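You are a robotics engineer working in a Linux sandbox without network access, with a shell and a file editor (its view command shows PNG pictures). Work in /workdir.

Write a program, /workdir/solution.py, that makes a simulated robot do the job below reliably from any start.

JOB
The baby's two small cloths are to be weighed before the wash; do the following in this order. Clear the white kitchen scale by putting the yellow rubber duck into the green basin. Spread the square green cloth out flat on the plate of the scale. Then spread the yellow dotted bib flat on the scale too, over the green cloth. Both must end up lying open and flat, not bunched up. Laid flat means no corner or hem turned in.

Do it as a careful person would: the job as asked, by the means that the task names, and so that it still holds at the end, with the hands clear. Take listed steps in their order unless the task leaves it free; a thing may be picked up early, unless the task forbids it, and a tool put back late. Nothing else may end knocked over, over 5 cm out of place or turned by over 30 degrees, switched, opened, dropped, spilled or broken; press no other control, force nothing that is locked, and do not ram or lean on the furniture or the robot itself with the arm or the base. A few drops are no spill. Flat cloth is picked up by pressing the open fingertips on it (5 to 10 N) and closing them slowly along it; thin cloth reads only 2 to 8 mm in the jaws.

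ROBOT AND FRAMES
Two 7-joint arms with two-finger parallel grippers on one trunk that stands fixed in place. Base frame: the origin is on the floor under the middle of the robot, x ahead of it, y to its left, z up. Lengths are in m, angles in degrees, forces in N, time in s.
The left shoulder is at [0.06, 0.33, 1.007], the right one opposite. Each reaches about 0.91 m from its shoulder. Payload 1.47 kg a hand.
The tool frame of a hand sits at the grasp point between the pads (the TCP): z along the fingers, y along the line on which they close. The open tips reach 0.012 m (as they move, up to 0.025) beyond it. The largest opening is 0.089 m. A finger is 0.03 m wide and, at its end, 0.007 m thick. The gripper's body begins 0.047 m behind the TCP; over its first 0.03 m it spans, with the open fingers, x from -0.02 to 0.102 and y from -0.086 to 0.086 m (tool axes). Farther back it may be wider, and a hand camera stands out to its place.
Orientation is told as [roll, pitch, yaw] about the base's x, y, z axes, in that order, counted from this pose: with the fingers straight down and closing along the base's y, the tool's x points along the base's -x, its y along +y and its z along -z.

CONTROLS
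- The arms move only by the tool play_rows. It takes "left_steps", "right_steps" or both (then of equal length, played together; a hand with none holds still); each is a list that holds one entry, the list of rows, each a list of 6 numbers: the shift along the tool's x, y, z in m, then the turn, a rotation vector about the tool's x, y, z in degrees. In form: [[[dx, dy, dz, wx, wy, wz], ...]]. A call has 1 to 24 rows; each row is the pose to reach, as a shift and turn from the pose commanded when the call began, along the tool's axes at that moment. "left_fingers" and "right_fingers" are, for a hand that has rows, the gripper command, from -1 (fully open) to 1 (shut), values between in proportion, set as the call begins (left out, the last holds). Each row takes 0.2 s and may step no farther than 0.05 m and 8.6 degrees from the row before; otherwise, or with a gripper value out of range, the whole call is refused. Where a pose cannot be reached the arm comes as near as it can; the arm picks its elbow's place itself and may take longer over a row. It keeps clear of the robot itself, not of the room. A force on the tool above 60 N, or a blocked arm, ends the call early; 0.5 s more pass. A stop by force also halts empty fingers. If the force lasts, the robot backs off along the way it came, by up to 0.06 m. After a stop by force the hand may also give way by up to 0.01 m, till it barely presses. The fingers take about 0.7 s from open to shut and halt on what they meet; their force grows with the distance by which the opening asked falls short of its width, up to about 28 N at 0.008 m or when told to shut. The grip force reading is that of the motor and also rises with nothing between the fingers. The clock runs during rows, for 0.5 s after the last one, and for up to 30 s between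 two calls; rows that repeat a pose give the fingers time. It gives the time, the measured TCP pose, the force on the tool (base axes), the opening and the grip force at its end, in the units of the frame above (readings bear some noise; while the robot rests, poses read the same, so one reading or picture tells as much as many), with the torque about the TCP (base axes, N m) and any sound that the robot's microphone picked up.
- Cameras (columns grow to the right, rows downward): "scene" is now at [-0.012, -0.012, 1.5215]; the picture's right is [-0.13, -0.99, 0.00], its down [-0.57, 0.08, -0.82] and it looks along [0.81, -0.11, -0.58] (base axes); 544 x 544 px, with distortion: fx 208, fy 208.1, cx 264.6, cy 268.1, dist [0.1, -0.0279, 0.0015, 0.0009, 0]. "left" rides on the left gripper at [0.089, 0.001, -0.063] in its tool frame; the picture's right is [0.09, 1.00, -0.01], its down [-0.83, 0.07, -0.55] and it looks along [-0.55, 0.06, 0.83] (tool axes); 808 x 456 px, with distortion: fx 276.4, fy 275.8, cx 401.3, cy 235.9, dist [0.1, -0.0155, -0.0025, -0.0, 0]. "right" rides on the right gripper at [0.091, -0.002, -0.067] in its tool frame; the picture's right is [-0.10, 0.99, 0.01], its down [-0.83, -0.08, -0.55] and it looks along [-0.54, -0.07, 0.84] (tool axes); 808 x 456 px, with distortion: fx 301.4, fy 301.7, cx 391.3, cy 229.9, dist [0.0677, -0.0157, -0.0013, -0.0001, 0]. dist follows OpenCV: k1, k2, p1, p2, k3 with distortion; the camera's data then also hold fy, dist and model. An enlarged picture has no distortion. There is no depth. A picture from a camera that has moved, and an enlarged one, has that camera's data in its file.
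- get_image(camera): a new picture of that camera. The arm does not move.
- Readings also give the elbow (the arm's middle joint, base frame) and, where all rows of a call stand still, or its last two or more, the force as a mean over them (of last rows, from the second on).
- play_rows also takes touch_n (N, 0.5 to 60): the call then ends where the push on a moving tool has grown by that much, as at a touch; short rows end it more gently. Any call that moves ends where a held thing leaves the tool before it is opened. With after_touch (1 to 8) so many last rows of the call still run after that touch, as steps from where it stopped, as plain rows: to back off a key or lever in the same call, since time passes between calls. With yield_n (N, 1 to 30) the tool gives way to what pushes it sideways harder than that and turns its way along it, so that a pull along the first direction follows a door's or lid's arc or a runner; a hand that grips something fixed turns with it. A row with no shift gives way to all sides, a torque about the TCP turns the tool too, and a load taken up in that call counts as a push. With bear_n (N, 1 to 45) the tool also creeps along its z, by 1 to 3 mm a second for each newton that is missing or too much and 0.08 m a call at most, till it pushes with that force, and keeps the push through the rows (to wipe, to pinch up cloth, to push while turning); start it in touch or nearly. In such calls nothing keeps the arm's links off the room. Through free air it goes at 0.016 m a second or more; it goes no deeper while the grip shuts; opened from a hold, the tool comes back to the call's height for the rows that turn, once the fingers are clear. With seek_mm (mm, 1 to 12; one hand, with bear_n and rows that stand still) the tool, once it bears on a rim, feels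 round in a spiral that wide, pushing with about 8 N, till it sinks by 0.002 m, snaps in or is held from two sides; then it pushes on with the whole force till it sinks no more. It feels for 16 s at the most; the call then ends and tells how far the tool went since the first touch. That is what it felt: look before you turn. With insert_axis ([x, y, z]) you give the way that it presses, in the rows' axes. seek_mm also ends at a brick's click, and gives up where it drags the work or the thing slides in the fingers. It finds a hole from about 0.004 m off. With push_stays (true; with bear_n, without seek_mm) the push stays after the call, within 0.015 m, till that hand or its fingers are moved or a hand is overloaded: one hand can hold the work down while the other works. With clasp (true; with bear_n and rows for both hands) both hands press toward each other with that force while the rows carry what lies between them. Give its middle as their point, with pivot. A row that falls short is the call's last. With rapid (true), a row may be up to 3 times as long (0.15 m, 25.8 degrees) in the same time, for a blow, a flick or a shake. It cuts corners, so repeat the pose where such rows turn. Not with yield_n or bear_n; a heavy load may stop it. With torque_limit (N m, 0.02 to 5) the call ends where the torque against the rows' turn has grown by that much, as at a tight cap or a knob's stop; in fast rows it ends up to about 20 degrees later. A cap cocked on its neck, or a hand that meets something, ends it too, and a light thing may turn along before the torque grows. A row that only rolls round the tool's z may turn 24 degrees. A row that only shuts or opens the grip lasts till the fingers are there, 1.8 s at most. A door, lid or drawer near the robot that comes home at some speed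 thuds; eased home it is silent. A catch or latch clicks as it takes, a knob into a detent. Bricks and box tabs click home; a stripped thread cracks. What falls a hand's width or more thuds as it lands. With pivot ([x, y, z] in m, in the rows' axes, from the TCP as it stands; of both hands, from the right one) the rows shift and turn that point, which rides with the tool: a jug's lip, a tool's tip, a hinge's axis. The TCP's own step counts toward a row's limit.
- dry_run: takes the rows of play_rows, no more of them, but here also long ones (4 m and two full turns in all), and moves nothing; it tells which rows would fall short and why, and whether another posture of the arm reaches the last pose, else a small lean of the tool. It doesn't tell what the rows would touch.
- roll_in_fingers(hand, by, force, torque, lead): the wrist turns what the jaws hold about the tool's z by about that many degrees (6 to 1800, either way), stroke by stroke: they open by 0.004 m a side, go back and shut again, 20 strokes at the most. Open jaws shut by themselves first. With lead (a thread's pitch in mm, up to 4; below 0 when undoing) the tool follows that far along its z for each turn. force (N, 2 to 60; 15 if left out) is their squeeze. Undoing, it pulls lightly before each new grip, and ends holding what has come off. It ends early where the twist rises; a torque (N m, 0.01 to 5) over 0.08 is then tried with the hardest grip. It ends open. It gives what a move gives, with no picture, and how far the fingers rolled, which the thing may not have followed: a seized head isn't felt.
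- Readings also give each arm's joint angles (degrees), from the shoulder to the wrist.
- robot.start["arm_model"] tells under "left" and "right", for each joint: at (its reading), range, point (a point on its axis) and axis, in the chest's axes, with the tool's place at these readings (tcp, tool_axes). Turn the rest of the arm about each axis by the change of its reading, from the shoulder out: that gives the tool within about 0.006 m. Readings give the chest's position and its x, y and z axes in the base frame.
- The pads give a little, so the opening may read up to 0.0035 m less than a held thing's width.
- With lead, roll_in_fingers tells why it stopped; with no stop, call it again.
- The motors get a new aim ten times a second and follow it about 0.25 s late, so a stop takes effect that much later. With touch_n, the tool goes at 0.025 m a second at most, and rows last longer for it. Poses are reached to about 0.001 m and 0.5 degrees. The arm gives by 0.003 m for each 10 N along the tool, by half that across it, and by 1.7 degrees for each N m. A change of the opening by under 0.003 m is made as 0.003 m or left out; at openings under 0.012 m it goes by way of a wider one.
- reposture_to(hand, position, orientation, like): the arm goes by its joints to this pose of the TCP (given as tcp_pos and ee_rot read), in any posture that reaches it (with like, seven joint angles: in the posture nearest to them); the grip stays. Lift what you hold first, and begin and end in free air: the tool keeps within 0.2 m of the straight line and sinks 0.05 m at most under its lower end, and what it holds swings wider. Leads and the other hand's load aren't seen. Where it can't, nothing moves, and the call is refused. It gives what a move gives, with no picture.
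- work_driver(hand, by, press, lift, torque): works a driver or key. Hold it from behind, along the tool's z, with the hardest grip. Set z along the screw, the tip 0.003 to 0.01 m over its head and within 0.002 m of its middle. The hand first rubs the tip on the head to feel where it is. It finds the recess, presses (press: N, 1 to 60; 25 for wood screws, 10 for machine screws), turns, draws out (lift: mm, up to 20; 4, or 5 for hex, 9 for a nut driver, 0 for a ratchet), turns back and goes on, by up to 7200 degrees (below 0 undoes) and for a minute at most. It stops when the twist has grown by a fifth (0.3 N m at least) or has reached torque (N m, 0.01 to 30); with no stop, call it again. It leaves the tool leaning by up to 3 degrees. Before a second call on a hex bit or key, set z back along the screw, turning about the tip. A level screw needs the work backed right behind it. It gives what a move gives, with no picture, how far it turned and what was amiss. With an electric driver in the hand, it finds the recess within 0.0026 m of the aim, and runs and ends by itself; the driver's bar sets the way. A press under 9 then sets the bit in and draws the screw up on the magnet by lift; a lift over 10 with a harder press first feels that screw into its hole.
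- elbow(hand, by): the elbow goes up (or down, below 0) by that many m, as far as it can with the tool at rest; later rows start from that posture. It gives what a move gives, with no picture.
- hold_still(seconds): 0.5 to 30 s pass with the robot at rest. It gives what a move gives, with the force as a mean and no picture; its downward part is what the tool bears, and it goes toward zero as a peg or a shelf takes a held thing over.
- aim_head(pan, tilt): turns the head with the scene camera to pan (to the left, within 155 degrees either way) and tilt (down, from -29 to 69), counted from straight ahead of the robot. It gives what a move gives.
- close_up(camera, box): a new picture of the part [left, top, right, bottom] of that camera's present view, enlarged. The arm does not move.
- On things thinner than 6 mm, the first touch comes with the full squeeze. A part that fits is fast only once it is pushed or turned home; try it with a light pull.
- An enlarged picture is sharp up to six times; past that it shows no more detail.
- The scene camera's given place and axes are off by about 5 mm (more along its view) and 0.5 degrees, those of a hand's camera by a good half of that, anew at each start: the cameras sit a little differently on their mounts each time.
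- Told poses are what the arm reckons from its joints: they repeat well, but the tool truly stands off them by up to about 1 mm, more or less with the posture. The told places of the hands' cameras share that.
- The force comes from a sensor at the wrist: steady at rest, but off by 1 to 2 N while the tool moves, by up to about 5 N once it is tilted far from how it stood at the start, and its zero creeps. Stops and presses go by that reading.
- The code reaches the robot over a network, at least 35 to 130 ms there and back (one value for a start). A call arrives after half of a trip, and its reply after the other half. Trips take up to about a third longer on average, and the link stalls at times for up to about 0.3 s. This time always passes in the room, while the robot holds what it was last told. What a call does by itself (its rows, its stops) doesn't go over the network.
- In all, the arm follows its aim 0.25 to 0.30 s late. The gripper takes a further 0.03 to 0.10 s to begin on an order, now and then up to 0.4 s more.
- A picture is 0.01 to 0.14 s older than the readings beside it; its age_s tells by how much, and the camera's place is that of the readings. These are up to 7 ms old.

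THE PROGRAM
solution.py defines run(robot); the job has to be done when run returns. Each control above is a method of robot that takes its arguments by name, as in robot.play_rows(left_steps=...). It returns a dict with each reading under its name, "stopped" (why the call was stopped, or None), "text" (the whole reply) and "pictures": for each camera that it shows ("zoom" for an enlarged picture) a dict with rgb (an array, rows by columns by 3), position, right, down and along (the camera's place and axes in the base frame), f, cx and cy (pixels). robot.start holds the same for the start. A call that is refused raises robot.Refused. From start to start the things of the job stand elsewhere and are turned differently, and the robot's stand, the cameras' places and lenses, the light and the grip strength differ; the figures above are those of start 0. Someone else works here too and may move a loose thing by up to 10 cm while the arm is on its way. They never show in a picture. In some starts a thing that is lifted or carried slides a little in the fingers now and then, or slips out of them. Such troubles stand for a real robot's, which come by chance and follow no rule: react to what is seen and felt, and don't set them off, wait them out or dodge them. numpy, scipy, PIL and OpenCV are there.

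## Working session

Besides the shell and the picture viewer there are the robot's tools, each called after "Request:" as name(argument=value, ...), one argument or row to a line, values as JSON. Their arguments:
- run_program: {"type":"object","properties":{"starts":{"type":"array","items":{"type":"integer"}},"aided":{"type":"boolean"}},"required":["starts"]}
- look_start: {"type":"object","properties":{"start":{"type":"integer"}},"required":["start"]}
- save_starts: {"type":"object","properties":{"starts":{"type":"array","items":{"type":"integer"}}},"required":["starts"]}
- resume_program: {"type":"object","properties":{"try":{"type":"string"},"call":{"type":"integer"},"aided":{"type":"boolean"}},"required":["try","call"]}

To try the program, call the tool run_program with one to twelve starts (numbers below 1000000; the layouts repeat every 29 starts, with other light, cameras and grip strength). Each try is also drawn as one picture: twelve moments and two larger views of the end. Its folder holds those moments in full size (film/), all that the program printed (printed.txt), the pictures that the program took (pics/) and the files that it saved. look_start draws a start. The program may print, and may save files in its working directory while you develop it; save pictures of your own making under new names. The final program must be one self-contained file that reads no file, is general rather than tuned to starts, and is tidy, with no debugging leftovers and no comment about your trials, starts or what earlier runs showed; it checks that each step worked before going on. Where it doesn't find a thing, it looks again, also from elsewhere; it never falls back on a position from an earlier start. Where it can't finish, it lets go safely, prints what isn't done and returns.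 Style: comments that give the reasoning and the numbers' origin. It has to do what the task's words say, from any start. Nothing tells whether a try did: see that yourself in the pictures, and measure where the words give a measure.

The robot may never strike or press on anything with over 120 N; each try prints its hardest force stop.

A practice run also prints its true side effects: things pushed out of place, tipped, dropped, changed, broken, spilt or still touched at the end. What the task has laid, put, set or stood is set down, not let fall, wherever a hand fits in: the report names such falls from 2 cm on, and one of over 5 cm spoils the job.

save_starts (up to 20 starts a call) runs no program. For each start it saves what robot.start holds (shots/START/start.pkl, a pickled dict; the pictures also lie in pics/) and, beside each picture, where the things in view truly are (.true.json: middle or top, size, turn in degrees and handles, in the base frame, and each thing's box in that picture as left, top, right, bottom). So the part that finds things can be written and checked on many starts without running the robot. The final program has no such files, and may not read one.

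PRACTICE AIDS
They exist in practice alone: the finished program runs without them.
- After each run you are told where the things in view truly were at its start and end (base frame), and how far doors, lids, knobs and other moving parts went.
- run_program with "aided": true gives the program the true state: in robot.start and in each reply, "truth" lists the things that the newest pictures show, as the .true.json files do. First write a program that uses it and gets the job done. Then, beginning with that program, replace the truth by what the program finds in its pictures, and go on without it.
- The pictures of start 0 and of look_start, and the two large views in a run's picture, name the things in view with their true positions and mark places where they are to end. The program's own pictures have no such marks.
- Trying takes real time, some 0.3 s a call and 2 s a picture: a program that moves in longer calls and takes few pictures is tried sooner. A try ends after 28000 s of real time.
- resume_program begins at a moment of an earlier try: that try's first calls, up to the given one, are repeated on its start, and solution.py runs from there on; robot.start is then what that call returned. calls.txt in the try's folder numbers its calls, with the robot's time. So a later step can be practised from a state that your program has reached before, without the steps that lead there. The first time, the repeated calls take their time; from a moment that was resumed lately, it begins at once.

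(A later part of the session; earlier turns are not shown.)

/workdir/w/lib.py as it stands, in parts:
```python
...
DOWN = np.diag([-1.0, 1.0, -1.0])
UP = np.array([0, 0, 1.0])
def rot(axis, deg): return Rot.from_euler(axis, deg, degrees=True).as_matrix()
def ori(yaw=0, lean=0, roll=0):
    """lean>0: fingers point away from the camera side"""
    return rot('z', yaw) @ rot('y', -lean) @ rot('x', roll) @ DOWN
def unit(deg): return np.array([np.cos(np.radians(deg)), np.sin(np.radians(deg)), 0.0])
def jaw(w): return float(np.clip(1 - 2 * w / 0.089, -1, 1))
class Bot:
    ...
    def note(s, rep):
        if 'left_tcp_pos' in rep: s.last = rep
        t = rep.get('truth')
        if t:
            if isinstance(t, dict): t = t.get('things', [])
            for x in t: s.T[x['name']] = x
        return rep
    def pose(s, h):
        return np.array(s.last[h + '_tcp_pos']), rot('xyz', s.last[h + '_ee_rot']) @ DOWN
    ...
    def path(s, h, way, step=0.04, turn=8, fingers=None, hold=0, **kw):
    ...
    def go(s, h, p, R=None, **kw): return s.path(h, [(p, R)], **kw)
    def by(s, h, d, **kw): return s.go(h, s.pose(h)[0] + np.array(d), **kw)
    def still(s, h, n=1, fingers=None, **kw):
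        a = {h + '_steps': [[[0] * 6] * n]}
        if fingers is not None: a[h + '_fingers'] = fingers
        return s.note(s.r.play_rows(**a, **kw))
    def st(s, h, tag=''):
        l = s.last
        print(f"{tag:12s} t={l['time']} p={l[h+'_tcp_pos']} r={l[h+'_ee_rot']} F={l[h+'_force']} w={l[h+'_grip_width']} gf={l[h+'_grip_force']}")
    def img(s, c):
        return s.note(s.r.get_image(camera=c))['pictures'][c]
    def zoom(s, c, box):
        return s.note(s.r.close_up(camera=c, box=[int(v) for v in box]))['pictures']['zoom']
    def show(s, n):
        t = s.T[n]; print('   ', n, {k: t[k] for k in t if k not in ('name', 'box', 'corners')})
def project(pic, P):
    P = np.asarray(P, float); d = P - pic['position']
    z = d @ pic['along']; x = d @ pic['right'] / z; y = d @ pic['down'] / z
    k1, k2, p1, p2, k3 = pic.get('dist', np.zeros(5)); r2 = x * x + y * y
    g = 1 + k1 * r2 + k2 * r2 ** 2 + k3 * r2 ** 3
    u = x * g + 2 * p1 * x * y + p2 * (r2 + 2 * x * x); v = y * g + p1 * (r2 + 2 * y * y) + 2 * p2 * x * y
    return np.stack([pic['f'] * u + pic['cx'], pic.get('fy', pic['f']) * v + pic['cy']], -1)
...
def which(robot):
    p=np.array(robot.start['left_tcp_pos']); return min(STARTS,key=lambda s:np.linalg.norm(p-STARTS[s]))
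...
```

View /workdir/w/o.png

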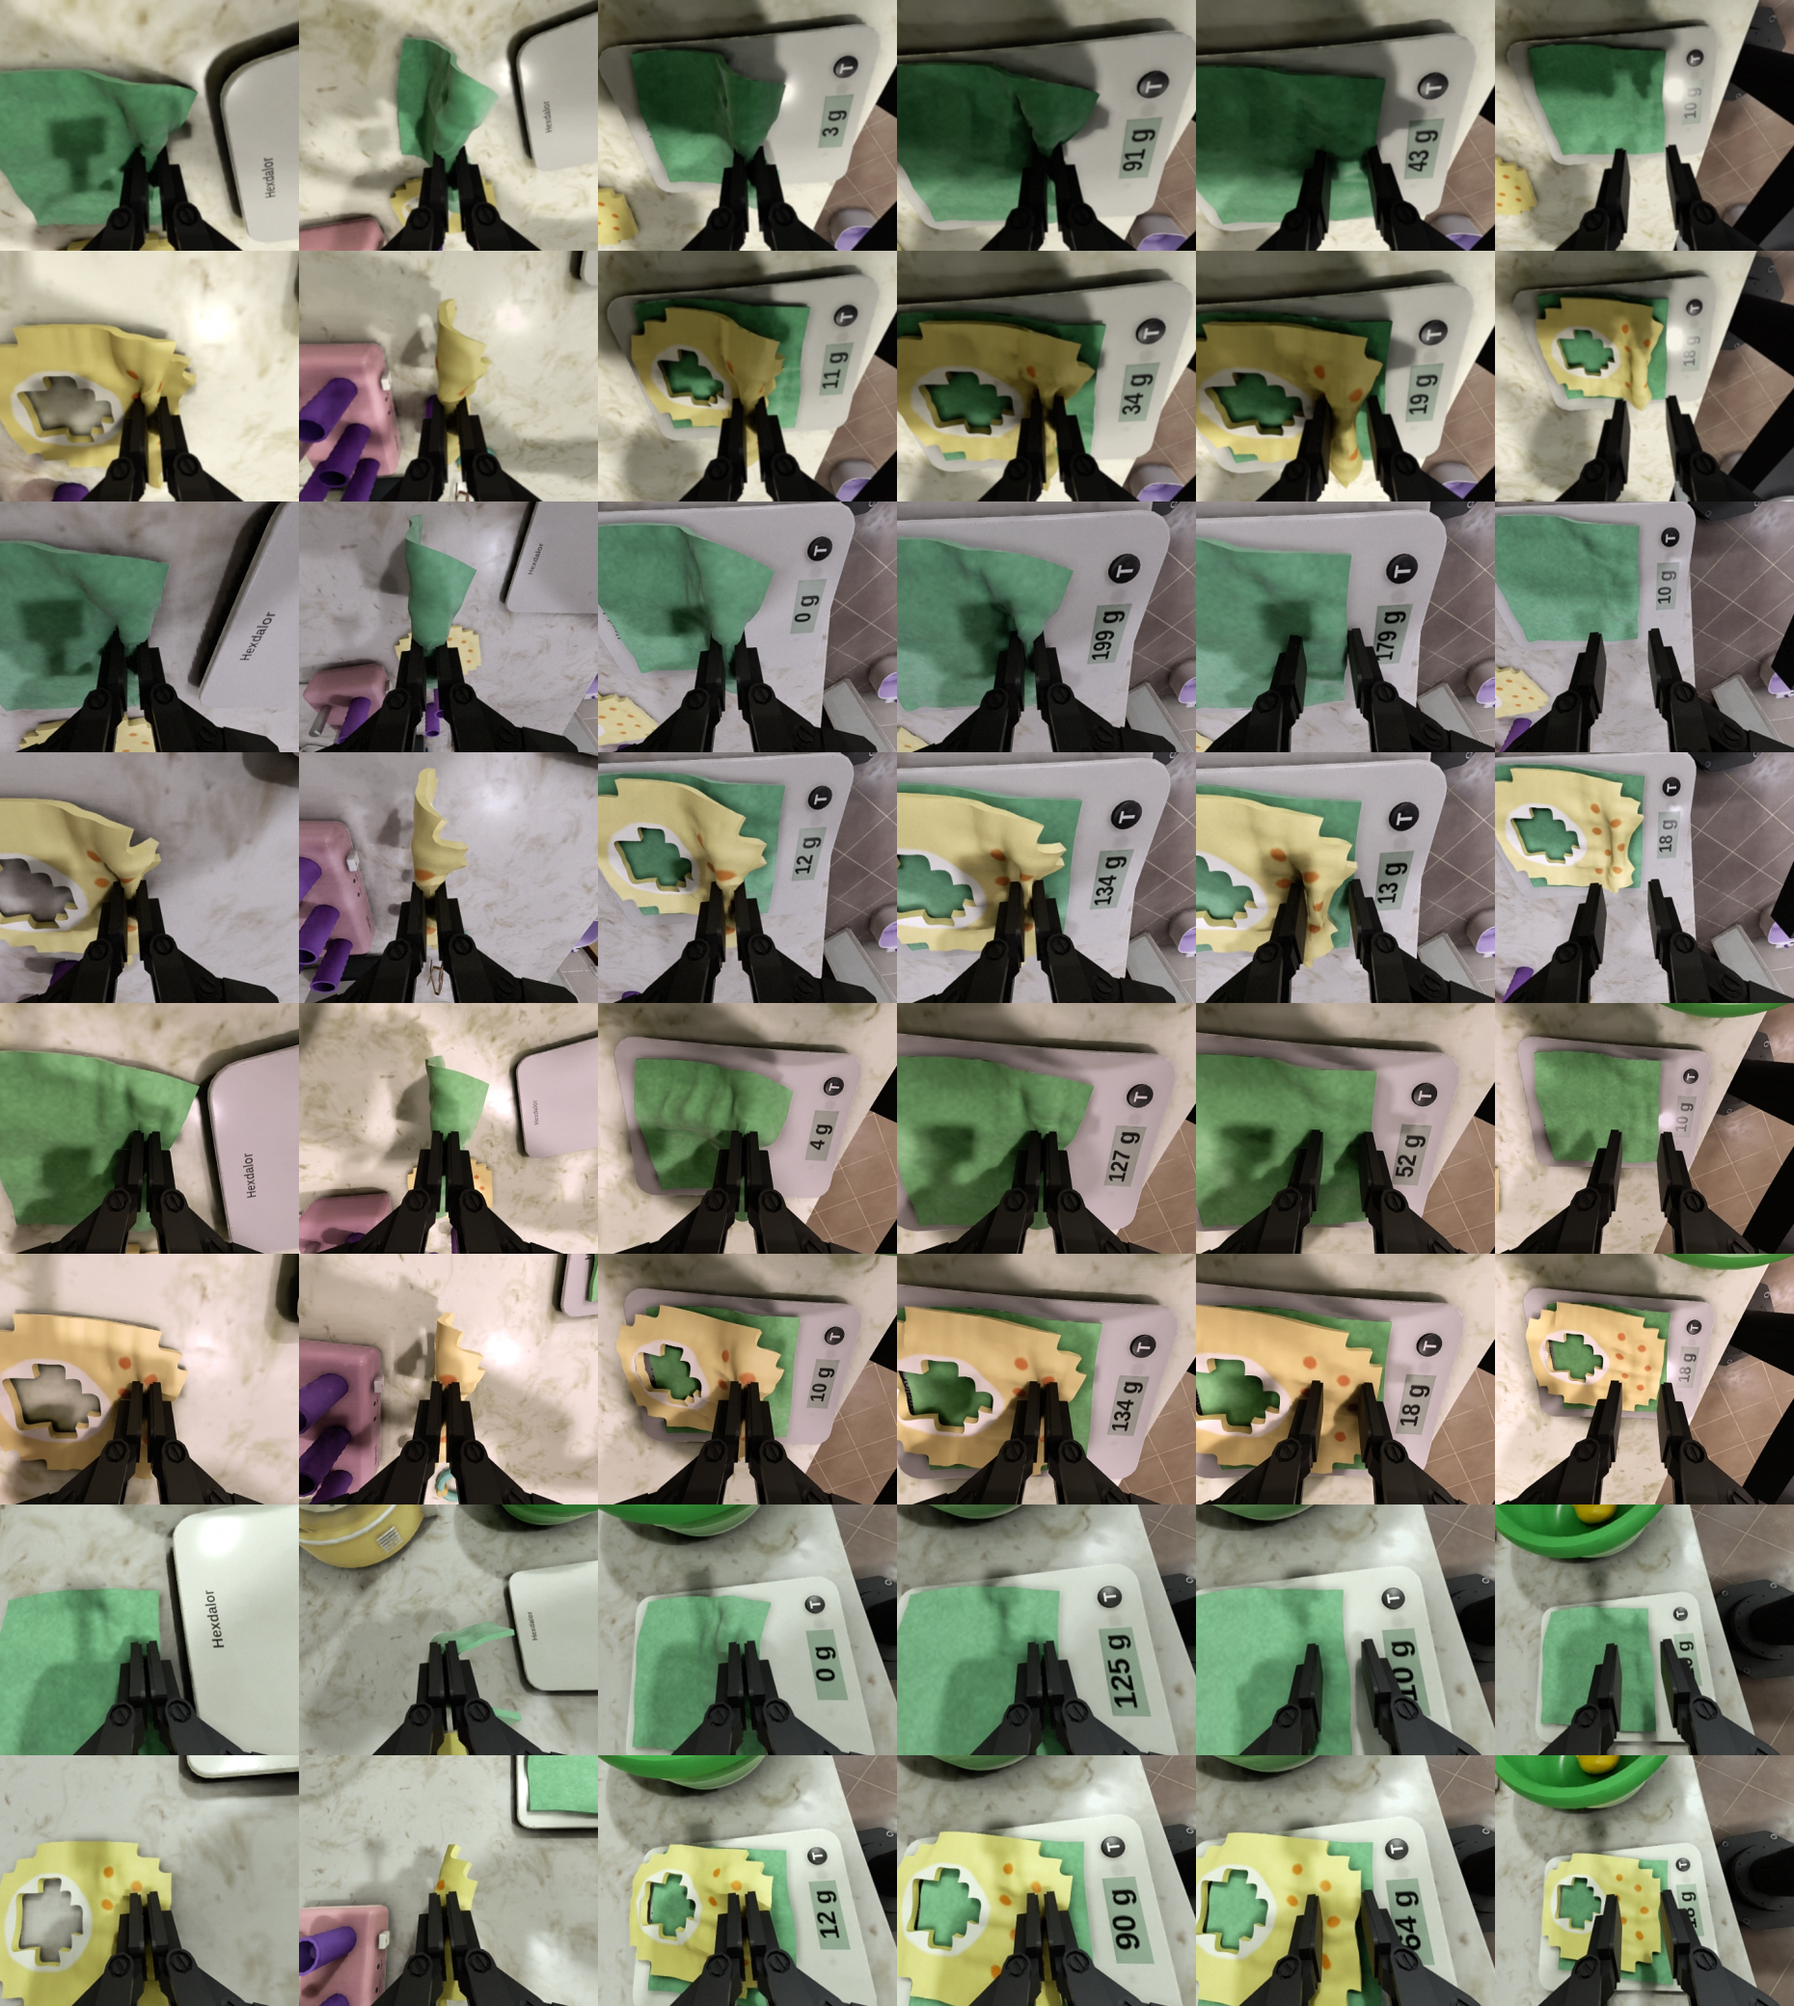

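```bash
cd /workdir; cat > w/sweep.py <<'E'
import sys; sys.path.insert(0,'w')
from lib import *
import time
def ortho(pic,img,xs,ys,z):
    X,Y=np.meshgrid(xs,ys,indexing='ij'); P=np.stack([X,Y,np.full_like(X,z)],-1)
    uv=project(pic,P).astype(np.float32); d=P-pic['position']
    ok=(d@pic['along']>0.5*np.linalg.norm(d,axis=-1))&(uv[...,0]>0)&(uv[...,1]>0)&(uv[...,0]<img.shape[1]-1)&(uv[...,1]<img.shape[0]-1)
    return cv2.remap(img,uv[...,0],uv[...,1],cv2.INTER_LINEAR,borderMode=cv2.BORDER_REPLICATE),ok
def sweep(pics,zs):
    xs=np.arange(0.35,0.95,0.004);ys=np.arange(-0.4,0.5,0.004)
    L=[cv2.GaussianBlur(np.log(p['rgb'].astype(np.float32)+10),(0,0),1.0) for p in pics]
    S=[]
    for z in zs:
        A=[];ok=True
        for p,l in zip(pics,L):
            a,o=ortho(p,l,xs,ys,z); ok=ok&o
            a=a-cv2.GaussianBlur(a,(0,0),3); a/=np.sqrt(cv2.GaussianBlur((a*a).sum(-1),(0,0),4)+1e-4)[...,None]; A.append(a)
        S.append((A[0]*A[1]).sum(-1)[ok].mean())
    return np.array(S)
for s in range(20):
    d=pickle.load(open(f'shots/{s}/start.pkl','rb'));P=d['pictures']
    z0=[t for t in json.load(open(f'shots/{s}/pics/000_scene.true.json'))['things'] if t['name']=='drip basin'][0]['foot_top_z'][0]
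    zs=np.arange(0.62,0.92,0.003);t=time.time();S=sweep([P['left'],P['right']],zs);k=S.argmax()
    cam=[(rot('xyz',d[h+'_ee_rot'])@DOWN).T@np.c_[P[h]['position']-d[h+'_tcp_pos'],P[h]['along']] for h in('left','right')]
    print(s,z0,f'{zs[k]-z0:+.4f} {S[k]:.2f} second {S[abs(zs-zs[k])>0.02].max():.2f} {time.time()-t:.1f}s',*[(c[:,0].round(3),c[0,1].round(2)) for c in cam],P['left']['f'],P['right']['f'],P['scene']['f'])
E
python3 w/sweep.py | sed 's/array//g;s/np.float64//g'
```

```text
0 0.775 +0.0010 0.18 second 0.08 0.6s (([ 0.09 , -0.   , -0.063]), (-0.55)) (([ 0.091, -0.002, -0.067]), (-0.54)) 276.4 301.4 208.0
1 0.767 +0.0060 0.19 second 0.08 0.6s (([ 0.09 ,  0.001, -0.067]), (-0.56)) (([ 0.09 ,  0.001, -0.068]), (-0.48)) 283.8 290.5 214.2
2 0.75 +0.0050 0.17 second 0.08 0.7s (([ 0.094, -0.003, -0.066]), (-0.56)) (([ 0.09 ,  0.005, -0.066]), (-0.59)) 266.9 304.8 234.9
3 0.75 +0.0050 0.22 second 0.06 0.6s (([ 0.094,  0.   , -0.068]), (-0.48)) (([ 0.09 , -0.005, -0.065]), (-0.54)) 275.1 325.5 231.1
4 0.754 +0.0130 0.19 second 0.10 0.6s (([ 0.088,  0.004, -0.069]), (-0.57)) (([ 0.09 , -0.001, -0.068]), (-0.57)) 261.5 251.7 205.0
5 0.771 +0.0140 0.30 second 0.12 0.6s (([ 0.091, -0.001, -0.063]), (-0.51)) (([ 0.089,  0.003, -0.067]), (-0.54)) 279.1 306.9 222.6
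6 0.752 +0.0030 0.17 second 0.05 0.6s (([ 0.092, -0.007, -0.069]), (-0.55)) (([ 0.087,  0.005, -0.066]), (-0.54)) 296.4 277.7 214.9
7 0.767 +0.0060 0.23 second 0.08 0.6s (([ 0.089, -0.   , -0.069]), (-0.46)) (([ 0.087,  0.005, -0.069]), (-0.57)) 278.4 304.9 266.0
8 0.757 -0.0020 0.18 second 0.08 0.6s (([ 0.089, -0.006, -0.068]), (-0.54)) (([ 0.083, -0.   , -0.064]), (-0.54)) 288.3 331.6 209.0
9 0.751 +0.0070 0.20 second 0.13 0.6s (([ 0.085,  0.002, -0.066]), (-0.55)) (([ 0.085,  0.006, -0.064]), (-0.56)) 257.8 272.9 248.6
10 0.766 +0.0070 0.16 second 0.05 0.6s (([ 0.086, -0.005, -0.067]), (-0.54)) (([ 0.086,  0.001, -0.066]), (-0.5)) 301.4 288.1 216.4
11 0.754 +0.0190 0.11 second 0.04 0.6s (([ 0.09 ,  0.003, -0.067]), (-0.47)) (([ 0.088,  0.003, -0.065]), (-0.51)) 268.3 281.1 267.0
12 0.75 +0.0080 0.23 second 0.11 0.6s (([ 0.096, -0.005, -0.068]), (-0.52)) (([ 0.091,  0.002, -0.07 ]), (-0.49)) 310.1 313.6 270.1
13 0.768 -0.0010 0.14 second 0.07 0.6s (([ 0.091,  0.004, -0.068]), (-0.58)) (([ 0.089,  0.005, -0.064]), (-0.56)) 312.6 270.8 246.8
14 0.781 -0.0050 0.13 second 0.08 0.6s (([ 0.092, -0.005, -0.068]), (-0.55)) (([ 0.084, -0.006, -0.064]), (-0.52)) 260.3 286.6 253.6
15 0.755 +0.0000 0.18 second 0.08 0.6s (([ 0.088,  0.005, -0.065]), (-0.53)) (([ 0.089, -0.005, -0.064]), (-0.55)) 312.7 277.9 230.8
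16 0.746 +0.0060 0.26 second 0.08 0.6s (([ 0.086, -0.007, -0.065]), (-0.45)) (([ 0.091, -0.003, -0.069]), (-0.54)) 293.5 298.4 218.3
17 0.773 +0.0090 0.20 second 0.09 0.6s (([ 0.094, -0.001, -0.066]), (-0.56)) (([ 0.09 , -0.002, -0.067]), (-0.49)) 290.0 298.0 217.9
18 0.756 +0.0080 0.09 second 0.06 0.6s (([ 0.092, -0.002, -0.066]), (-0.45)) (([ 0.09 , -0.006, -0.065]), (-0.52)) 321.4 313.9 223.8
19 0.778 +0.0160 0.24 second 0.10 0.6s (([ 0.091,  0.001, -0.064]), (-0.56)) (([ 0.091,  0.   , -0.07 ]), (-0.45)) 273.6 306.2 243.5
```

```bash
cd /workdir; cat > w/e4.py <<'E'
V={0:(30,10,15),14:(35,10,25),4:(15,8,0),9:(25,15,0),5:(25,0,25),6:(20,0,0),8:(20,20,0),10:(30,0,45),11:(45,12,25),12:(25,0,0),13:(10,0,0),15:(15,0,0)}
SH=[]
SG={'left':1,'right':-1}
def shot(b,c,tag):
    p=b.img(c); SH.append((tag,p,json.loads(json.dumps(b.T)),{k:v for k,v in b.last.items() if k not in('pictures','truth','text')})); return p
def overview(b,z,tag):
    pic=b.img('scene'); uv=project(pic,[[x,y,z] for x in(0.33,1.0) for y in(-0.55,0.55)])
    lo=np.clip(uv.min(0),0,543);hi=np.clip(uv.max(0),0,543)
    p=b.zoom('scene',[*lo,*hi]); SH.append((tag,p,json.loads(json.dumps(b.T)),{}))
def tool(h,a,lean,roll=0): return rot('z',a)@rot('y',-roll)@ori(90*SG[h],-lean)
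def stretch(h,p,R):
    d=p-0.247*R[:,2]-np.array([0.06,0.33*SG[h],1.007]); a=d@R[:,2]
    return np.hypot(a,np.sqrt(d@d-a*a)-0.076)
def view(b,h,P,H,tag):
    for lean,roll in [(25,r) for r in range(0,16,3)]+[(32,r) for r in range(10,40,2)]:
        R=tool(h,0,lean,roll); p=np.array(P)-R@(np.array([0.09,0,-0.066])+H*np.array([-np.sin(0.42),0,np.cos(0.42)]))
        if stretch(h,p,R)<0.63: break
    q=b.pose(h)[0]; way=[(p,R)]
    if q[2]<p[2]-0.04: way.insert(0,(np.r_[q[:2],p[2]-0.02],None))
    r=b.path(h,way,step=0.045,fingers=-1)
    e=np.linalg.norm(b.pose(h)[0]-p)
    if e>0.005: print('view miss',tag,lean,roll,e,[l for l in r['text'].split('\n') if 'reach' in l])
    return shot(b,h,tag)
def frame(t):
    c=np.array(t['own_corners']); e=(c[2]-c[1])+(c[3]-c[0]); f=(c[0]-c[1])+(c[3]-c[2])
    a=(np.degrees(np.arctan2(e[1],e[0]))+np.degrees(np.arctan2(f[1],f[0]))-90)/2
    if t['name']=='baby bib': a-=5
    return c.mean(0),a,np.linalg.norm(e)/2
TIP=np.array([-0.013,0,0.024])
def lay(b,n,v,z0,w,h='left'):
    T=b.T; lean,roll,skew=v; s=n[:3]
    view(b,h,T[n]['centre'],0.22,s+'_top')
    c,a,L=frame(T[n]); R=tool(h,a+skew,lean,roll); ins=0.006+w/2
    g=c-unit(a)*(L/2-ins); g[2]=z0
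    b.go(h,g+0.05*UP-R@TIP,R,fingers=jaw(w),step=0.04); shot(b,h,s+'_pre')
    print('stretch',stretch(h,g-R@TIP,R))
    b.go(h,g+0.016*UP-R@TIP,R,step=0.02)
    r=b.go(h,g-0.01*UP-R@TIP,R,step=0.003,touch_n=3); print('tip err',b.pose(h)[0]+b.pose(h)[1]@TIP-g,b.last[h+'_joint angles'])
    b.still(h,5,bear_n=7,insert_axis=[float(x) for x in R.T@-UP]); b.st(h,'bear')
    r=b.still(h,1,1); b.st(h,'shut'); print([l for l in r['text'].split('\n') if not l.startswith(('left_','right_','chest','head','time'))])
    shot(b,h,s+'_shut')
    Lh=L-ins-0.004
    top=g+(Lh+0.04)*UP
    b.path(h,[(top-R@TIP,R)],step=0.015); b.st(h,'up'); shot(b,h,s+'_up'); b.show(n)
    pan=T['kitchen scale pan']
    a2=pan['yaw']+90; R2=tool(h,a2+skew,lean,roll); u=unit(a2); P=np.array(pan['top'])+(0.005*UP if n=='baby bib' else 0)
    hem=P+u*L/2; end=hem-u*Lh
    b.go(h,hem+u*0.012+(Lh+0.02)*UP-R2@TIP,R2,step=0.012); shot(b,h,s+'_hang')
    b.path(h,[(x-R2@TIP,R2) for x in (hem-u*0.028+(Lh-0.015)*UP,end+u*0.015+0.04*UP,end+0.014*UP)],step=0.012)
    b.go(h,end-0.005*UP-R2@TIP,R2,step=0.003,touch_n=1.5); b.st(h,'touch'); shot(b,h,s+'_down')
    b.by(h,-u*0.004,fingers=jaw(w),step=0.02)
    b.by(h,0.05*UP,step=0.02)
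    view(b,h,pan['top'],0.22,s+'_laid'); b.show(n)
    c,a,_=frame(T[n]); e=c-pan['top']
    return f"{s} open {T[n]['lies_open']} top {T[n]['top_z']-pan['top'][2]:.3f} along {e@u:.3f} across {e@unit(a2+90):.3f} turn {a-a2:.1f}"
def run(robot):
    b = Bot(robot); s=which(robot); v=V[s]; print(v); T=b.T
    for c in('left','right'): SH.append((c+'0',robot.start['pictures'][c],json.loads(json.dumps(T)),{}))
    b.note(robot.play_rows(left_steps=[[[0,0.04*k,0,0,0,0] for k in(1,2,3)]],right_steps=[[[0,-0.04*k,0,0,0,0] for k in(1,2,3)]]))
    for c in('left','right'): shot(b,c,c+'1')
    z0=T['drip basin']['foot_top_z'][0]
    park=lambda h:b.go(h,[0.40,0.42*SG[h],z0+0.27],tool(h,0,15),step=0.045)
    park('left');park('right')
    b.note(robot.aim_head(pan=0,tilt=48)); overview(b,z0,'over0')
    h='right'
    view(b,h,np.r_[T['drip basin']['centre'][:2],z0+0.09],0.26,'basin')
    view(b,h,T['rubber duck']['centre'],0.24,'duck_top')
    for k in range(2):
        d=T['rubber duck']; R=tool(h,d['yaw']+90,12); p=np.array(d['centre'])-0.005*unit(d['yaw']); p[2]=d['foot_top_z'][0]+0.036
        b.go(h,p+0.065*UP,R)
        if k==0: shot(b,h,'duck_pre')
    b.go(h,p,R,step=0.02); b.st(h,'down'); b.still(h,1,1); b.st(h,'grip')
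    b.go(h,p+0.11*UP,R,step=0.025); shot(b,h,'duck_up')
    e=np.r_[T['drip basin']['centre'][:2],z0]
    b.go(h,e+0.16*UP,R,step=0.025); shot(b,h,'duck_over')
    e=np.r_[T['drip basin']['centre'][:2],z0]
    b.path(h,[(e+0.15*UP,R),(e+0.06*UP,R)],step=0.025);b.go(h,e+0.02*UP,R,step=0.004,touch_n=3); b.st(h,'set')
    b.still(h,1,-1); view(b,h,e+0.09*UP,0.26,'duck_in'); park(h)
    overview(b,z0,'over1')
    view(b,'left',T['kitchen scale pan']['top'],0.26,'scale')
    w=0.02 if s==15 else 0.026
    out=[lay(b,'wiping cloth',v,z0,w), lay(b,'baby bib',(min(v[0],30),*v[1:]),z0,w)]
    park('left'); overview(b,z0,'over2')
    pickle.dump(SH,open('shots.pkl','wb'))
    print(' '*1400); print(v,*out,sep='\n')
E
cat w/lib.py w/e4.py > solution.py
```

```text
(no output)
```

Request:
run_program(
  starts=[0,14,4,9,5,6,8,10,11,12,13,15],
  aided=true,
)

```text
start 0: the program ran to its end; ended at 88 s after 74 calls; force stops 0; side effects: none; picture: runs/006_start0/film.png
truly, at the start (base frame, m): rubber duck middle [0.662, 0.027, 0.828], turned -77.0 degrees; drip basin middle [0.655, -0.223, 0.823], turned 75.0 degrees; wiping cloth middle [0.848, 0.011, 0.778], its own corners [[0.786, 0.085, 0.778], [0.777, -0.047, 0.778], [0.907, -0.061, 0.78], [0.917, 0.071, 0.778]], 100% lying open; kitchen scale pan top [0.662, 0.027, 0.792], turned -77.0 degrees; baby bib middle [0.85, 0.174, 0.778], its own corners [[0.787, 0.225, 0.778], [0.793, 0.123, 0.778], [0.917, 0.125, 0.778], [0.911, 0.227, 0.778]], 100% lying open; kitchen scale tare button middle [0.576, -0.046, 0.793], slid to -0.0 (shut 0.0, open 0.002)
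truly, at the end (base frame, m): rubber duck middle [0.657, -0.229, 0.815], turned -77.0 degrees; drip basin middle [0.655, -0.223, 0.823], turned 75.0 degrees; wiping cloth middle [0.852, 0.011, 0.778], its own corners [[0.791, 0.086, 0.778], [0.78, -0.045, 0.778], [0.91, -0.061, 0.78], [0.922, 0.07, 0.778]], 100% lying open; kitchen scale pan top [0.662, 0.027, 0.792], turned -77.0 degrees; baby bib middle [0.663, 0.02, 0.795], its own corners [[0.588, 0.051, 0.795], [0.622, -0.044, 0.795], [0.741, -0.009, 0.795], [0.706, 0.087, 0.795]], 100% lying open
truly, parts that move: kitchen scale tare button slides from 0 (shut) to 2 (open) mm: -0 at the start, -0 to -0 on the way, -0 at the end; baby clothes washer timer turns from 0 (shut) to 270 (open) degrees: 0 at the start, 0 to 0 on the way, 0 at the end; baby clothes washer lid turns from 0 (shut) to 100 (open) degrees: -0 at the start, -0 to -0 on the way, -0 at the end; roller heater switch turns from 0 (shut) to 18 (open) degrees: -0 at the start, -0 to -0 on the way, -0 at the end; top right drawer unit drawer slides from 0 (shut) to 474 (open) mm: 0 at the start, 0 to 0 on the way, 0 at the end; second right drawer unit drawer slides from 0 (shut) to 474 (open) mm: 0 at the start, 0 to 0 on the way, 0 at the end; ultrasonic cleaner start button slides from 0 (shut) to 4 (open) mm: -0 at the start, -0 to -0 on the way, -0 at the end
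1, 0.1, 7.1] w=0.0255 gf=0.6
shut         t=68.4 p=[0.8049, 0.1756, 0.8069] r=[-11.8, 29.6, 96.3] F=[-1.5, -0.9, 4.8] w=0.0024 gf=27.8
["left joints allow a turn about the tool's z of: [100.0, -280.0]"]
up           t=71.1 p=[0.8045, 0.1776, 0.939] r=[-11.1, 29.4, 96.8] F=[0.0, -0.3, -0.2] w=0.0024 gf=27.7
    baby bib {'centre': [0.811, 0.178, 0.863], 'top_z': 0.914, 'own_corners': [[0.782, 0.216, 0.892], [0.783, 0.135, 0.906], [0.826, 0.137, 0.801], [0.807, 0.22, 0.807]], 'lies_open': 0.35}
  stopped: stopped in row 7 (left hand): the force on the tool changed by as much as was asked; the commanded pose now lies on the row's line, as far along as the tool got
touch        t=80.1 p=[0.6199, 0.0164, 0.8253] r=[-11.6, 29.6, 112.0] F=[-0.5, 0.0, 0.8] w=0.0021 gf=27.8
    baby bib {'centre': [0.663, 0.02, 0.795], 'top_z': 0.797, 'own_corners': [[0.588, 0.051, 0.795], [0.622, -0.044, 0.795], [0.741, -0.009, 0.795], [0.706, 0.087, 0.795]], 'lies_open': 1.0}
                                                                                                                                                                                                                                                                                                                                                                                                                                                                                                                                                                                                                                                                                                                                                                                                                                                                                                                                                                                                                                                                                                                                                                                                                                                                                                                                                                                                                                                        
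(30, 10, 15)
wip open 1.0 top -0.011 along 0.181 across -0.057 turn -19.0
bab open 1.0 top 0.005 along 0.001 across -0.006 turn 0.3

start 14: the program ran to its end; ended at 94 s after 74 calls; force stops 0; side effects: none; picture: runs/006_start14/film.png
truly, at the start (base frame, m): rubber duck middle [0.675, 0.02, 0.835], turned -90.0 degrees; drip basin middle [0.654, -0.231, 0.829], turned -78.0 degrees; wiping cloth middle [0.846, -0.028, 0.784], its own corners [[0.792, 0.052, 0.784], [0.769, -0.079, 0.784], [0.898, -0.106, 0.786], [0.922, 0.024, 0.784]], 100% lying open; kitchen scale pan top [0.675, 0.02, 0.799], turned -90.0 degrees; baby bib middle [0.866, 0.135, 0.784], its own corners [[0.808, 0.193, 0.784], [0.803, 0.09, 0.784], [0.928, 0.078, 0.784], [0.932, 0.181, 0.784]], 100% lying open; kitchen scale tare button middle [0.574, -0.032, 0.8], slid to -0.0 (shut 0.0, open 0.002)
truly, at the end (base frame, m): rubber duck middle [0.653, -0.238, 0.821], turned -90.0 degrees; drip basin middle [0.654, -0.231, 0.829], turned -78.0 degrees; wiping cloth middle [0.853, -0.028, 0.784], its own corners [[0.801, 0.055, 0.784], [0.774, -0.075, 0.784], [0.901, -0.107, 0.786], [0.93, 0.022, 0.784]], 100% lying open; kitchen scale pan top [0.675, 0.02, 0.799], turned -90.0 degrees; baby bib middle [0.872, 0.136, 0.784], its own corners [[0.816, 0.196, 0.784], [0.808, 0.093, 0.784], [0.932, 0.077, 0.784], [0.94, 0.18, 0.784]], 100% lying open
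truly, parts that move: kitchen scale tare button slides from 0 (shut) to 2 (open) mm: -0 at the start, -0 to -0 on the way, -0 at the end; baby clothes washer timer turns from 0 (shut) to 270 (open) degrees: 0 at the start, 0 to 0 on the way, 0 at the end; baby clothes washer lid turns from 0 (shut) to 100 (open) degrees: -0 at the start, -0 to -0 on the way, -0 at the end; roller heater switch turns from 0 (shut) to 18 (open) degrees: -0 at the start, -0 to -0 on the way, -0 at the end; top right drawer unit drawer slides from 0 (shut) to 478 (open) mm: 0 at the start, 0 to 0 on the way, 0 at the end; second right drawer unit drawer slides from 0 (shut) to 478 (open) mm: 0 at the start, 0 to 0 on the way, 0 at the end; ultrasonic cleaner start button slides from 0 (shut) to 4 (open) mm: -0 at the start, -0 to -0 on the way, -0 at the end
0.3] F=[-3.1, -0.2, 6.4] w=0.0256 gf=0.0
shut         t=73.6 p=[0.821, 0.1415, 0.8131] r=[-11.8, 29.3, 100.1] F=[-3.0, -0.5, 4.1] w=0.0 gf=22.8
["left joints allow a turn about the tool's z of: [90.0, -270.0]"]
up           t=76.3 p=[0.8201, 0.1426, 0.9474] r=[-11.0, 29.5, 100.7] F=[-2.3, -0.3, 0.6] w=0.0 gf=22.9
    baby bib {'centre': [0.872, 0.136, 0.784], 'top_z': 0.786, 'own_corners': [[0.816, 0.196, 0.784], [0.808, 0.093, 0.784], [0.932, 0.077, 0.784], [0.94, 0.18, 0.784]], 'lies_open': 1.0}
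  stopped: stopped in row 7 (left hand): the force on the tool changed by as much as was asked; the commanded pose now lies on the row's line, as far along as the tool got
touch        t=85.9 p=[0.6317, 0.0186, 0.828] r=[-11.3, 29.5, 109.5] F=[-2.6, 0.1, 1.1] w=0.0 gf=22.6
    baby bib {'centre': [0.872, 0.136, 0.784], 'top_z': 0.786, 'own_corners': [[0.816, 0.196, 0.784], [0.808, 0.093, 0.784], [0.932, 0.077, 0.784], [0.94, 0.18, 0.784]], 'lies_open': 1.0}
                                                                                                                                                                                                                                                                                                                                                                                                                                                                                                                                                                                                                                                                                                                                                                                                                                                                                                                                                                                                                                                                                                                                                                                                                                                                                                                                                                                                                                                        
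(35, 10, 25)
wip open 1.0 top -0.011 along 0.176 across -0.046 turn -13.2
bab open 1.0 top -0.013 along 0.199 across 0.117 turn -10.9

start 4: the program ran to its end; ended at 95 s after 74 calls; force stops 0; side effects: none; picture: runs/006_start4/film.png
truly, at the start (base frame, m): rubber duck middle [0.619, 0.073, 0.806], turned -88.0 degrees; drip basin middle [0.633, -0.187, 0.801], turned -69.0 degrees; wiping cloth middle [0.792, 0.071, 0.757], its own corners [[0.725, 0.137, 0.756], [0.728, 0.008, 0.757], [0.856, 0.006, 0.759], [0.854, 0.136, 0.757]], 100% lying open; kitchen scale pan top [0.619, 0.073, 0.771], turned -88.0 degrees; baby bib middle [0.779, 0.231, 0.757], its own corners [[0.712, 0.275, 0.757], [0.728, 0.176, 0.757], [0.849, 0.188, 0.756], [0.834, 0.287, 0.756]], 100% lying open; kitchen scale tare button middle [0.523, 0.019, 0.772], slid to -0.0 (shut 0.0, open 0.002); kitchen scale middle [0.602, 0.073, 0.762], turned -88.0 degrees
truly, at the end (base frame, m): rubber duck middle [0.634, -0.192, 0.793], turned -88.0 degrees; drip basin middle [0.633, -0.187, 0.801], turned -69.0 degrees; wiping cloth middle [0.599, 0.071, 0.774], its own corners [[0.532, 0.138, 0.773], [0.535, 0.008, 0.774], [0.663, 0.006, 0.776], [0.661, 0.135, 0.774]], 100% lying open; kitchen scale pan top [0.619, 0.073, 0.771], turned -88.0 degrees; baby bib middle [0.789, 0.231, 0.757], its own corners [[0.722, 0.277, 0.757], [0.736, 0.177, 0.757], [0.858, 0.188, 0.756], [0.844, 0.287, 0.756]], 100% lying open; teething ring middle [0.726, 0.473, 0.76]
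truly, parts that move: kitchen scale tare button slides from 0 (shut) to 2 (open) mm: -0 at the start, -0 to -0 on the way, -0 at the end; baby clothes washer timer turns from 0 (shut) to 270 (open) degrees: 0 at the start, 0 to 0 on the way, 0 at the end; baby clothes washer lid turns from 0 (shut) to 100 (open) degrees: -0 at the start, -0 to -0 on the way, -0 at the end; roller heater switch turns from 0 (shut) to 18 (open) degrees: -0 at the start, -0 to -0 on the way, -0 at the end; top right drawer unit drawer slides from 0 (shut) to 465 (open) mm: 0 at the start, 0 to 0 on the way, 0 at the end; second right drawer unit drawer slides from 0 (shut) to 465 (open) mm: 0 at the start, 0 to 0 on the way, 0 at the end; ultrasonic cleaner start button slides from 0 (shut) to 4 (open) mm: -0 at the start, -0 to -0 on the way, -0 at the end
, 14.7, 90.3] F=[-1.7, -0.1, 7.3] w=0.0255 gf=0.3
shut         t=74.8 p=[0.7357, 0.2244, 0.7831] r=[-8.3, 15.1, 90.2] F=[-1.3, 0.2, 4.3] w=0.0 gf=22.6
["left joints allow a turn about the tool's z of: [60.0, -290.0]"]
up           t=78.3 p=[0.7349, 0.2214, 0.9168] r=[-8.2, 14.7, 89.8] F=[-0.1, 0.0, 0.0] w=0.0 gf=22.9
    baby bib {'centre': [0.789, 0.231, 0.757], 'top_z': 0.758, 'own_corners': [[0.722, 0.277, 0.757], [0.736, 0.177, 0.757], [0.858, 0.188, 0.756], [0.844, 0.287, 0.756]], 'lies_open': 1.0}
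  stopped: stopped in row 7 (left hand): the force on the tool changed by as much as was asked; the commanded pose now lies on the row's line, as far along as the tool got
touch        t=87.4 p=[0.5778, 0.0649, 0.801] r=[-8.2, 14.7, 89.8] F=[0.0, 0.0, 0.9] w=0.0 gf=22.6
    baby bib {'centre': [0.789, 0.231, 0.757], 'top_z': 0.758, 'own_corners': [[0.722, 0.277, 0.757], [0.736, 0.177, 0.757], [0.858, 0.188, 0.756], [0.844, 0.287, 0.756]], 'lies_open': 1.0}
                                                                                                                                                                                                                                                                                                                                                                                                                                                                                                                                                                                                                                                                                                                                                                                                                                                                                                                                                                                                                                                                                                                                                                                                                                                                                                                                                                                                                                                        
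(15, 8, 0)
wip open 1.0 top 0.007 along -0.003 across 0.000 turn -1.6
bab open 1.0 top -0.013 along 0.176 across 0.153 turn -0.5

start 9: the program ran to its end; ended at 86 s after 74 calls; force stops 0; side effects: none; picture: runs/006_start9/film.png
truly, at the start (base frame, m): rubber duck middle [0.599, -0.046, 0.803], turned -77.0 degrees; drip basin middle [0.597, -0.302, 0.798], turned -106.0 degrees; wiping cloth middle [0.792, -0.048, 0.754], its own corners [[0.732, 0.024, 0.754], [0.723, -0.105, 0.755], [0.85, -0.118, 0.756], [0.859, 0.01, 0.754]], 100% lying open; kitchen scale pan top [0.599, -0.046, 0.768], turned -77.0 degrees; baby bib middle [0.794, 0.111, 0.754], its own corners [[0.732, 0.16, 0.754], [0.738, 0.061, 0.754], [0.859, 0.063, 0.754], [0.853, 0.162, 0.754]], 100% lying open; kitchen scale tare button middle [0.517, -0.118, 0.769], slid to -0.0 (shut 0.0, open 0.002); kitchen scale middle [0.583, -0.05, 0.76], turned -77.0 degrees
truly, at the end (base frame, m): rubber duck middle [0.598, -0.309, 0.79], turned -91.0 degrees; drip basin middle [0.597, -0.302, 0.798], turned -106.0 degrees; wiping cloth middle [0.793, -0.048, 0.754], its own corners [[0.732, 0.021, 0.754], [0.723, -0.102, 0.755], [0.85, -0.118, 0.756], [0.86, 0.01, 0.754]], 100% lying open; kitchen scale pan top [0.599, -0.046, 0.768], turned -77.0 degrees; baby bib middle [0.799, 0.111, 0.754], its own corners [[0.738, 0.16, 0.754], [0.742, 0.063, 0.754], [0.863, 0.062, 0.754], [0.858, 0.161, 0.754]], 100% lying open; kitchen scale tare button middle [0.517, -0.118, 0.769], slid to -0.0 (shut 0.0, open 0.002); baby clothes washer timer middle [0.774, -0.344, 0.789], turned to 0.0 degrees (shut 0.0, open 270.0)
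truly, parts that move: kitchen scale tare button slides from 0 (shut) to 2 (open) mm: -0 at the start, -0 to -0 on the way, -0 at the end; baby clothes washer timer turns from 0 (shut) to 270 (open) degrees: 0 at the start, 0 to 0 on the way, 0 at the end; baby clothes washer lid turns from 0 (shut) to 100 (open) degrees: -0 at the start, -0 to -0 on the way, -0 at the end; roller heater switch turns from 0 (shut) to 18 (open) degrees: -0 at the start, -0 to -0 on the way, -0 at the end; top right drawer unit drawer slides from 0 (shut) to 462 (open) mm: 0 at the start, 0 to 0 on the way, 0 at the end; second right drawer unit drawer slides from 0 (shut) to 462 (open) mm: 0 at the start, 0 to 0 on the way, 0 at the end; third right drawer unit drawer slides from 0 (shut) to 462 (open) mm: 0 at the start, 0 to 0 on the way, 0 at the end; ultrasonic cleaner start button slides from 0 (shut) to 4 (open) mm: -0 at the start, -0 to -0 on the way, -0 at the end
, 80.5] F=[-1.5, 0.4, 5.4] w=0.0261 gf=0.1
shut         t=68.0 p=[0.7479, 0.112, 0.7816] r=[-16.8, 24.2, 80.4] F=[0.4, 0.0, 2.9] w=0.0 gf=22.2
["left joints allow a turn about the tool's z of: [110.0, -290.0]"]
up           t=70.4 p=[0.7466, 0.1113, 0.9142] r=[-16.3, 24.0, 80.4] F=[0.1, 0.0, -0.5] w=0.0 gf=22.1
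    baby bib {'centre': [0.799, 0.111, 0.754], 'top_z': 0.756, 'own_corners': [[0.738, 0.16, 0.754], [0.742, 0.063, 0.754], [0.863, 0.062, 0.754], [0.858, 0.161, 0.754]], 'lies_open': 1.0}
  stopped: stopped in row 6 (left hand): the force on the tool changed by as much as was asked; the commanded pose now lies on the row's line, as far along as the tool got
touch        t=79.3 p=[0.5561, -0.0579, 0.7966] r=[-16.6, 24.3, 96.0] F=[-0.2, 0.0, 0.2] w=0.0 gf=22.5
    baby bib {'centre': [0.799, 0.111, 0.754], 'top_z': 0.756, 'own_corners': [[0.738, 0.16, 0.754], [0.742, 0.063, 0.754], [0.863, 0.062, 0.754], [0.858, 0.161, 0.754]], 'lies_open': 1.0}
                                                                                                                                                                                                                                                                                                                                                                                                                                                                                                                                                                                                                                                                                                                                                                                                                                                                                                                                                                                                                                                                                                                                                                                                                                                                                                                                                                                                                                                        
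(25, 15, 0)
wip open 1.0 top -0.011 along 0.187 across -0.044 turn -18.2
bab open 1.0 top -0.012 along 0.232 across 0.108 turn -16.7

start 5: the program ran to its end; ended at 95 s after 74 calls; force stops 0; side effects: none; picture: runs/006_start5/film.png
truly, at the start (base frame, m): rubber duck middle [0.571, -0.09, 0.825], turned -96.0 degrees; drip basin middle [0.54, -0.306, 0.819], turned -109.0 degrees; wiping cloth middle [0.759, -0.105, 0.774], its own corners [[0.702, -0.027, 0.774], [0.684, -0.158, 0.775], [0.812, -0.181, 0.777], [0.832, -0.051, 0.774]], 100% lying open; kitchen scale pan top [0.571, -0.09, 0.789], turned -96.0 degrees; baby bib middle [0.773, 0.057, 0.774], its own corners [[0.713, 0.113, 0.774], [0.712, 0.011, 0.774], [0.836, 0.003, 0.774], [0.837, 0.105, 0.774]], 100% lying open; kitchen scale tare button middle [0.466, -0.131, 0.79], slid to -0.0 (shut 0.0, open 0.002); kitchen scale middle [0.554, -0.088, 0.78], turned -96.0 degrees
truly, at the end (base frame, m): rubber duck middle [0.539, -0.311, 0.811], turned -96.0 degrees; drip basin middle [0.54, -0.306, 0.819], turned -109.0 degrees; wiping cloth middle [0.574, -0.088, 0.792], its own corners [[0.512, -0.014, 0.792], [0.502, -0.145, 0.792], [0.632, -0.16, 0.794], [0.643, -0.029, 0.795]], 100% lying open; kitchen scale pan top [0.571, -0.09, 0.789], turned -96.0 degrees; baby bib middle [0.577, -0.085, 0.805], its own corners [[0.538, -0.056, 0.796], [0.536, -0.117, 0.796], [0.645, -0.082, 0.805], [0.627, -0.088, 0.797]], 54% lying open; kitchen scale tare button middle [0.466, -0.131, 0.79], slid to -0.0 (shut 0.0, open 0.002); baby clothes washer timer middle [0.717, -0.407, 0.81], turned to 0.0 degrees (shut 0.0, open 270.0); kitchen scale middle [0.554, -0.088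, 0.78], turned -96.0 degrees
truly, parts that move: kitchen scale tare button slides from 0 (shut) to 2 (open) mm: -0 at the start, -0 to -0 on the way, -0 at the end; baby clothes washer timer turns from 0 (shut) to 270 (open) degrees: 0 at the start, 0 to 0 on the way, 0 at the end; baby clothes washer lid turns from 0 (shut) to 100 (open) degrees: -0 at the start, -0 to -0 on the way, -0 at the end; roller heater switch turns from 0 (shut) to 18 (open) degrees: -0 at the start, -0 to -0 on the way, -0 at the end; top right drawer unit drawer slides from 0 (shut) to 474 (open) mm: 0 at the start, 0 to 0 on the way, 0 at the end; second right drawer unit drawer slides from 0 (shut) to 474 (open) mm: 0 at the start, 0 to 0 on the way, 0 at the end; ultrasonic cleaner start button slides from 0 (shut) to 4 (open) mm: -0 at the start, -0 to -0 on the way, -0 at the end
] F=[-0.6, 0.1, 6.5] w=0.026 gf=0.2
shut         t=74.4 p=[0.7342, 0.0612, 0.8029] r=[-0.2, 25.1, 108.1] F=[-0.3, 0.2, 6.5] w=0.004 gf=4.7
["left joints allow a turn about the tool's z of: [130.0, -260.0]"]
up           t=77.2 p=[0.7314, 0.0622, 0.9349] r=[0.5, 24.8, 108.0] F=[0.1, -0.3, 0.0] w=0.0037 gf=4.5
    baby bib {'centre': [0.738, 0.058, 0.863], 'top_z': 0.913, 'own_corners': [[0.723, 0.113, 0.902], [0.699, 0.038, 0.871], [0.781, 0.026, 0.815], [0.736, 0.07, 0.805]], 'lies_open': 0.41}
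  stopped: stopped in row 4 (left hand): the force on the tool changed by as much as was asked; the commanded pose now lies on the row's line, as far along as the tool got
touch        t=87.0 p=[0.533, -0.0877, 0.8307] r=[0.0, 25.0, 109.2] F=[0.3, -0.4, 1.5] w=0.0037 gf=4.8
    baby bib {'centre': [0.577, -0.085, 0.805], 'top_z': 0.826, 'own_corners': [[0.538, -0.056, 0.796], [0.536, -0.117, 0.796], [0.645, -0.082, 0.805], [0.627, -0.088, 0.797]], 'lies_open': 0.54}
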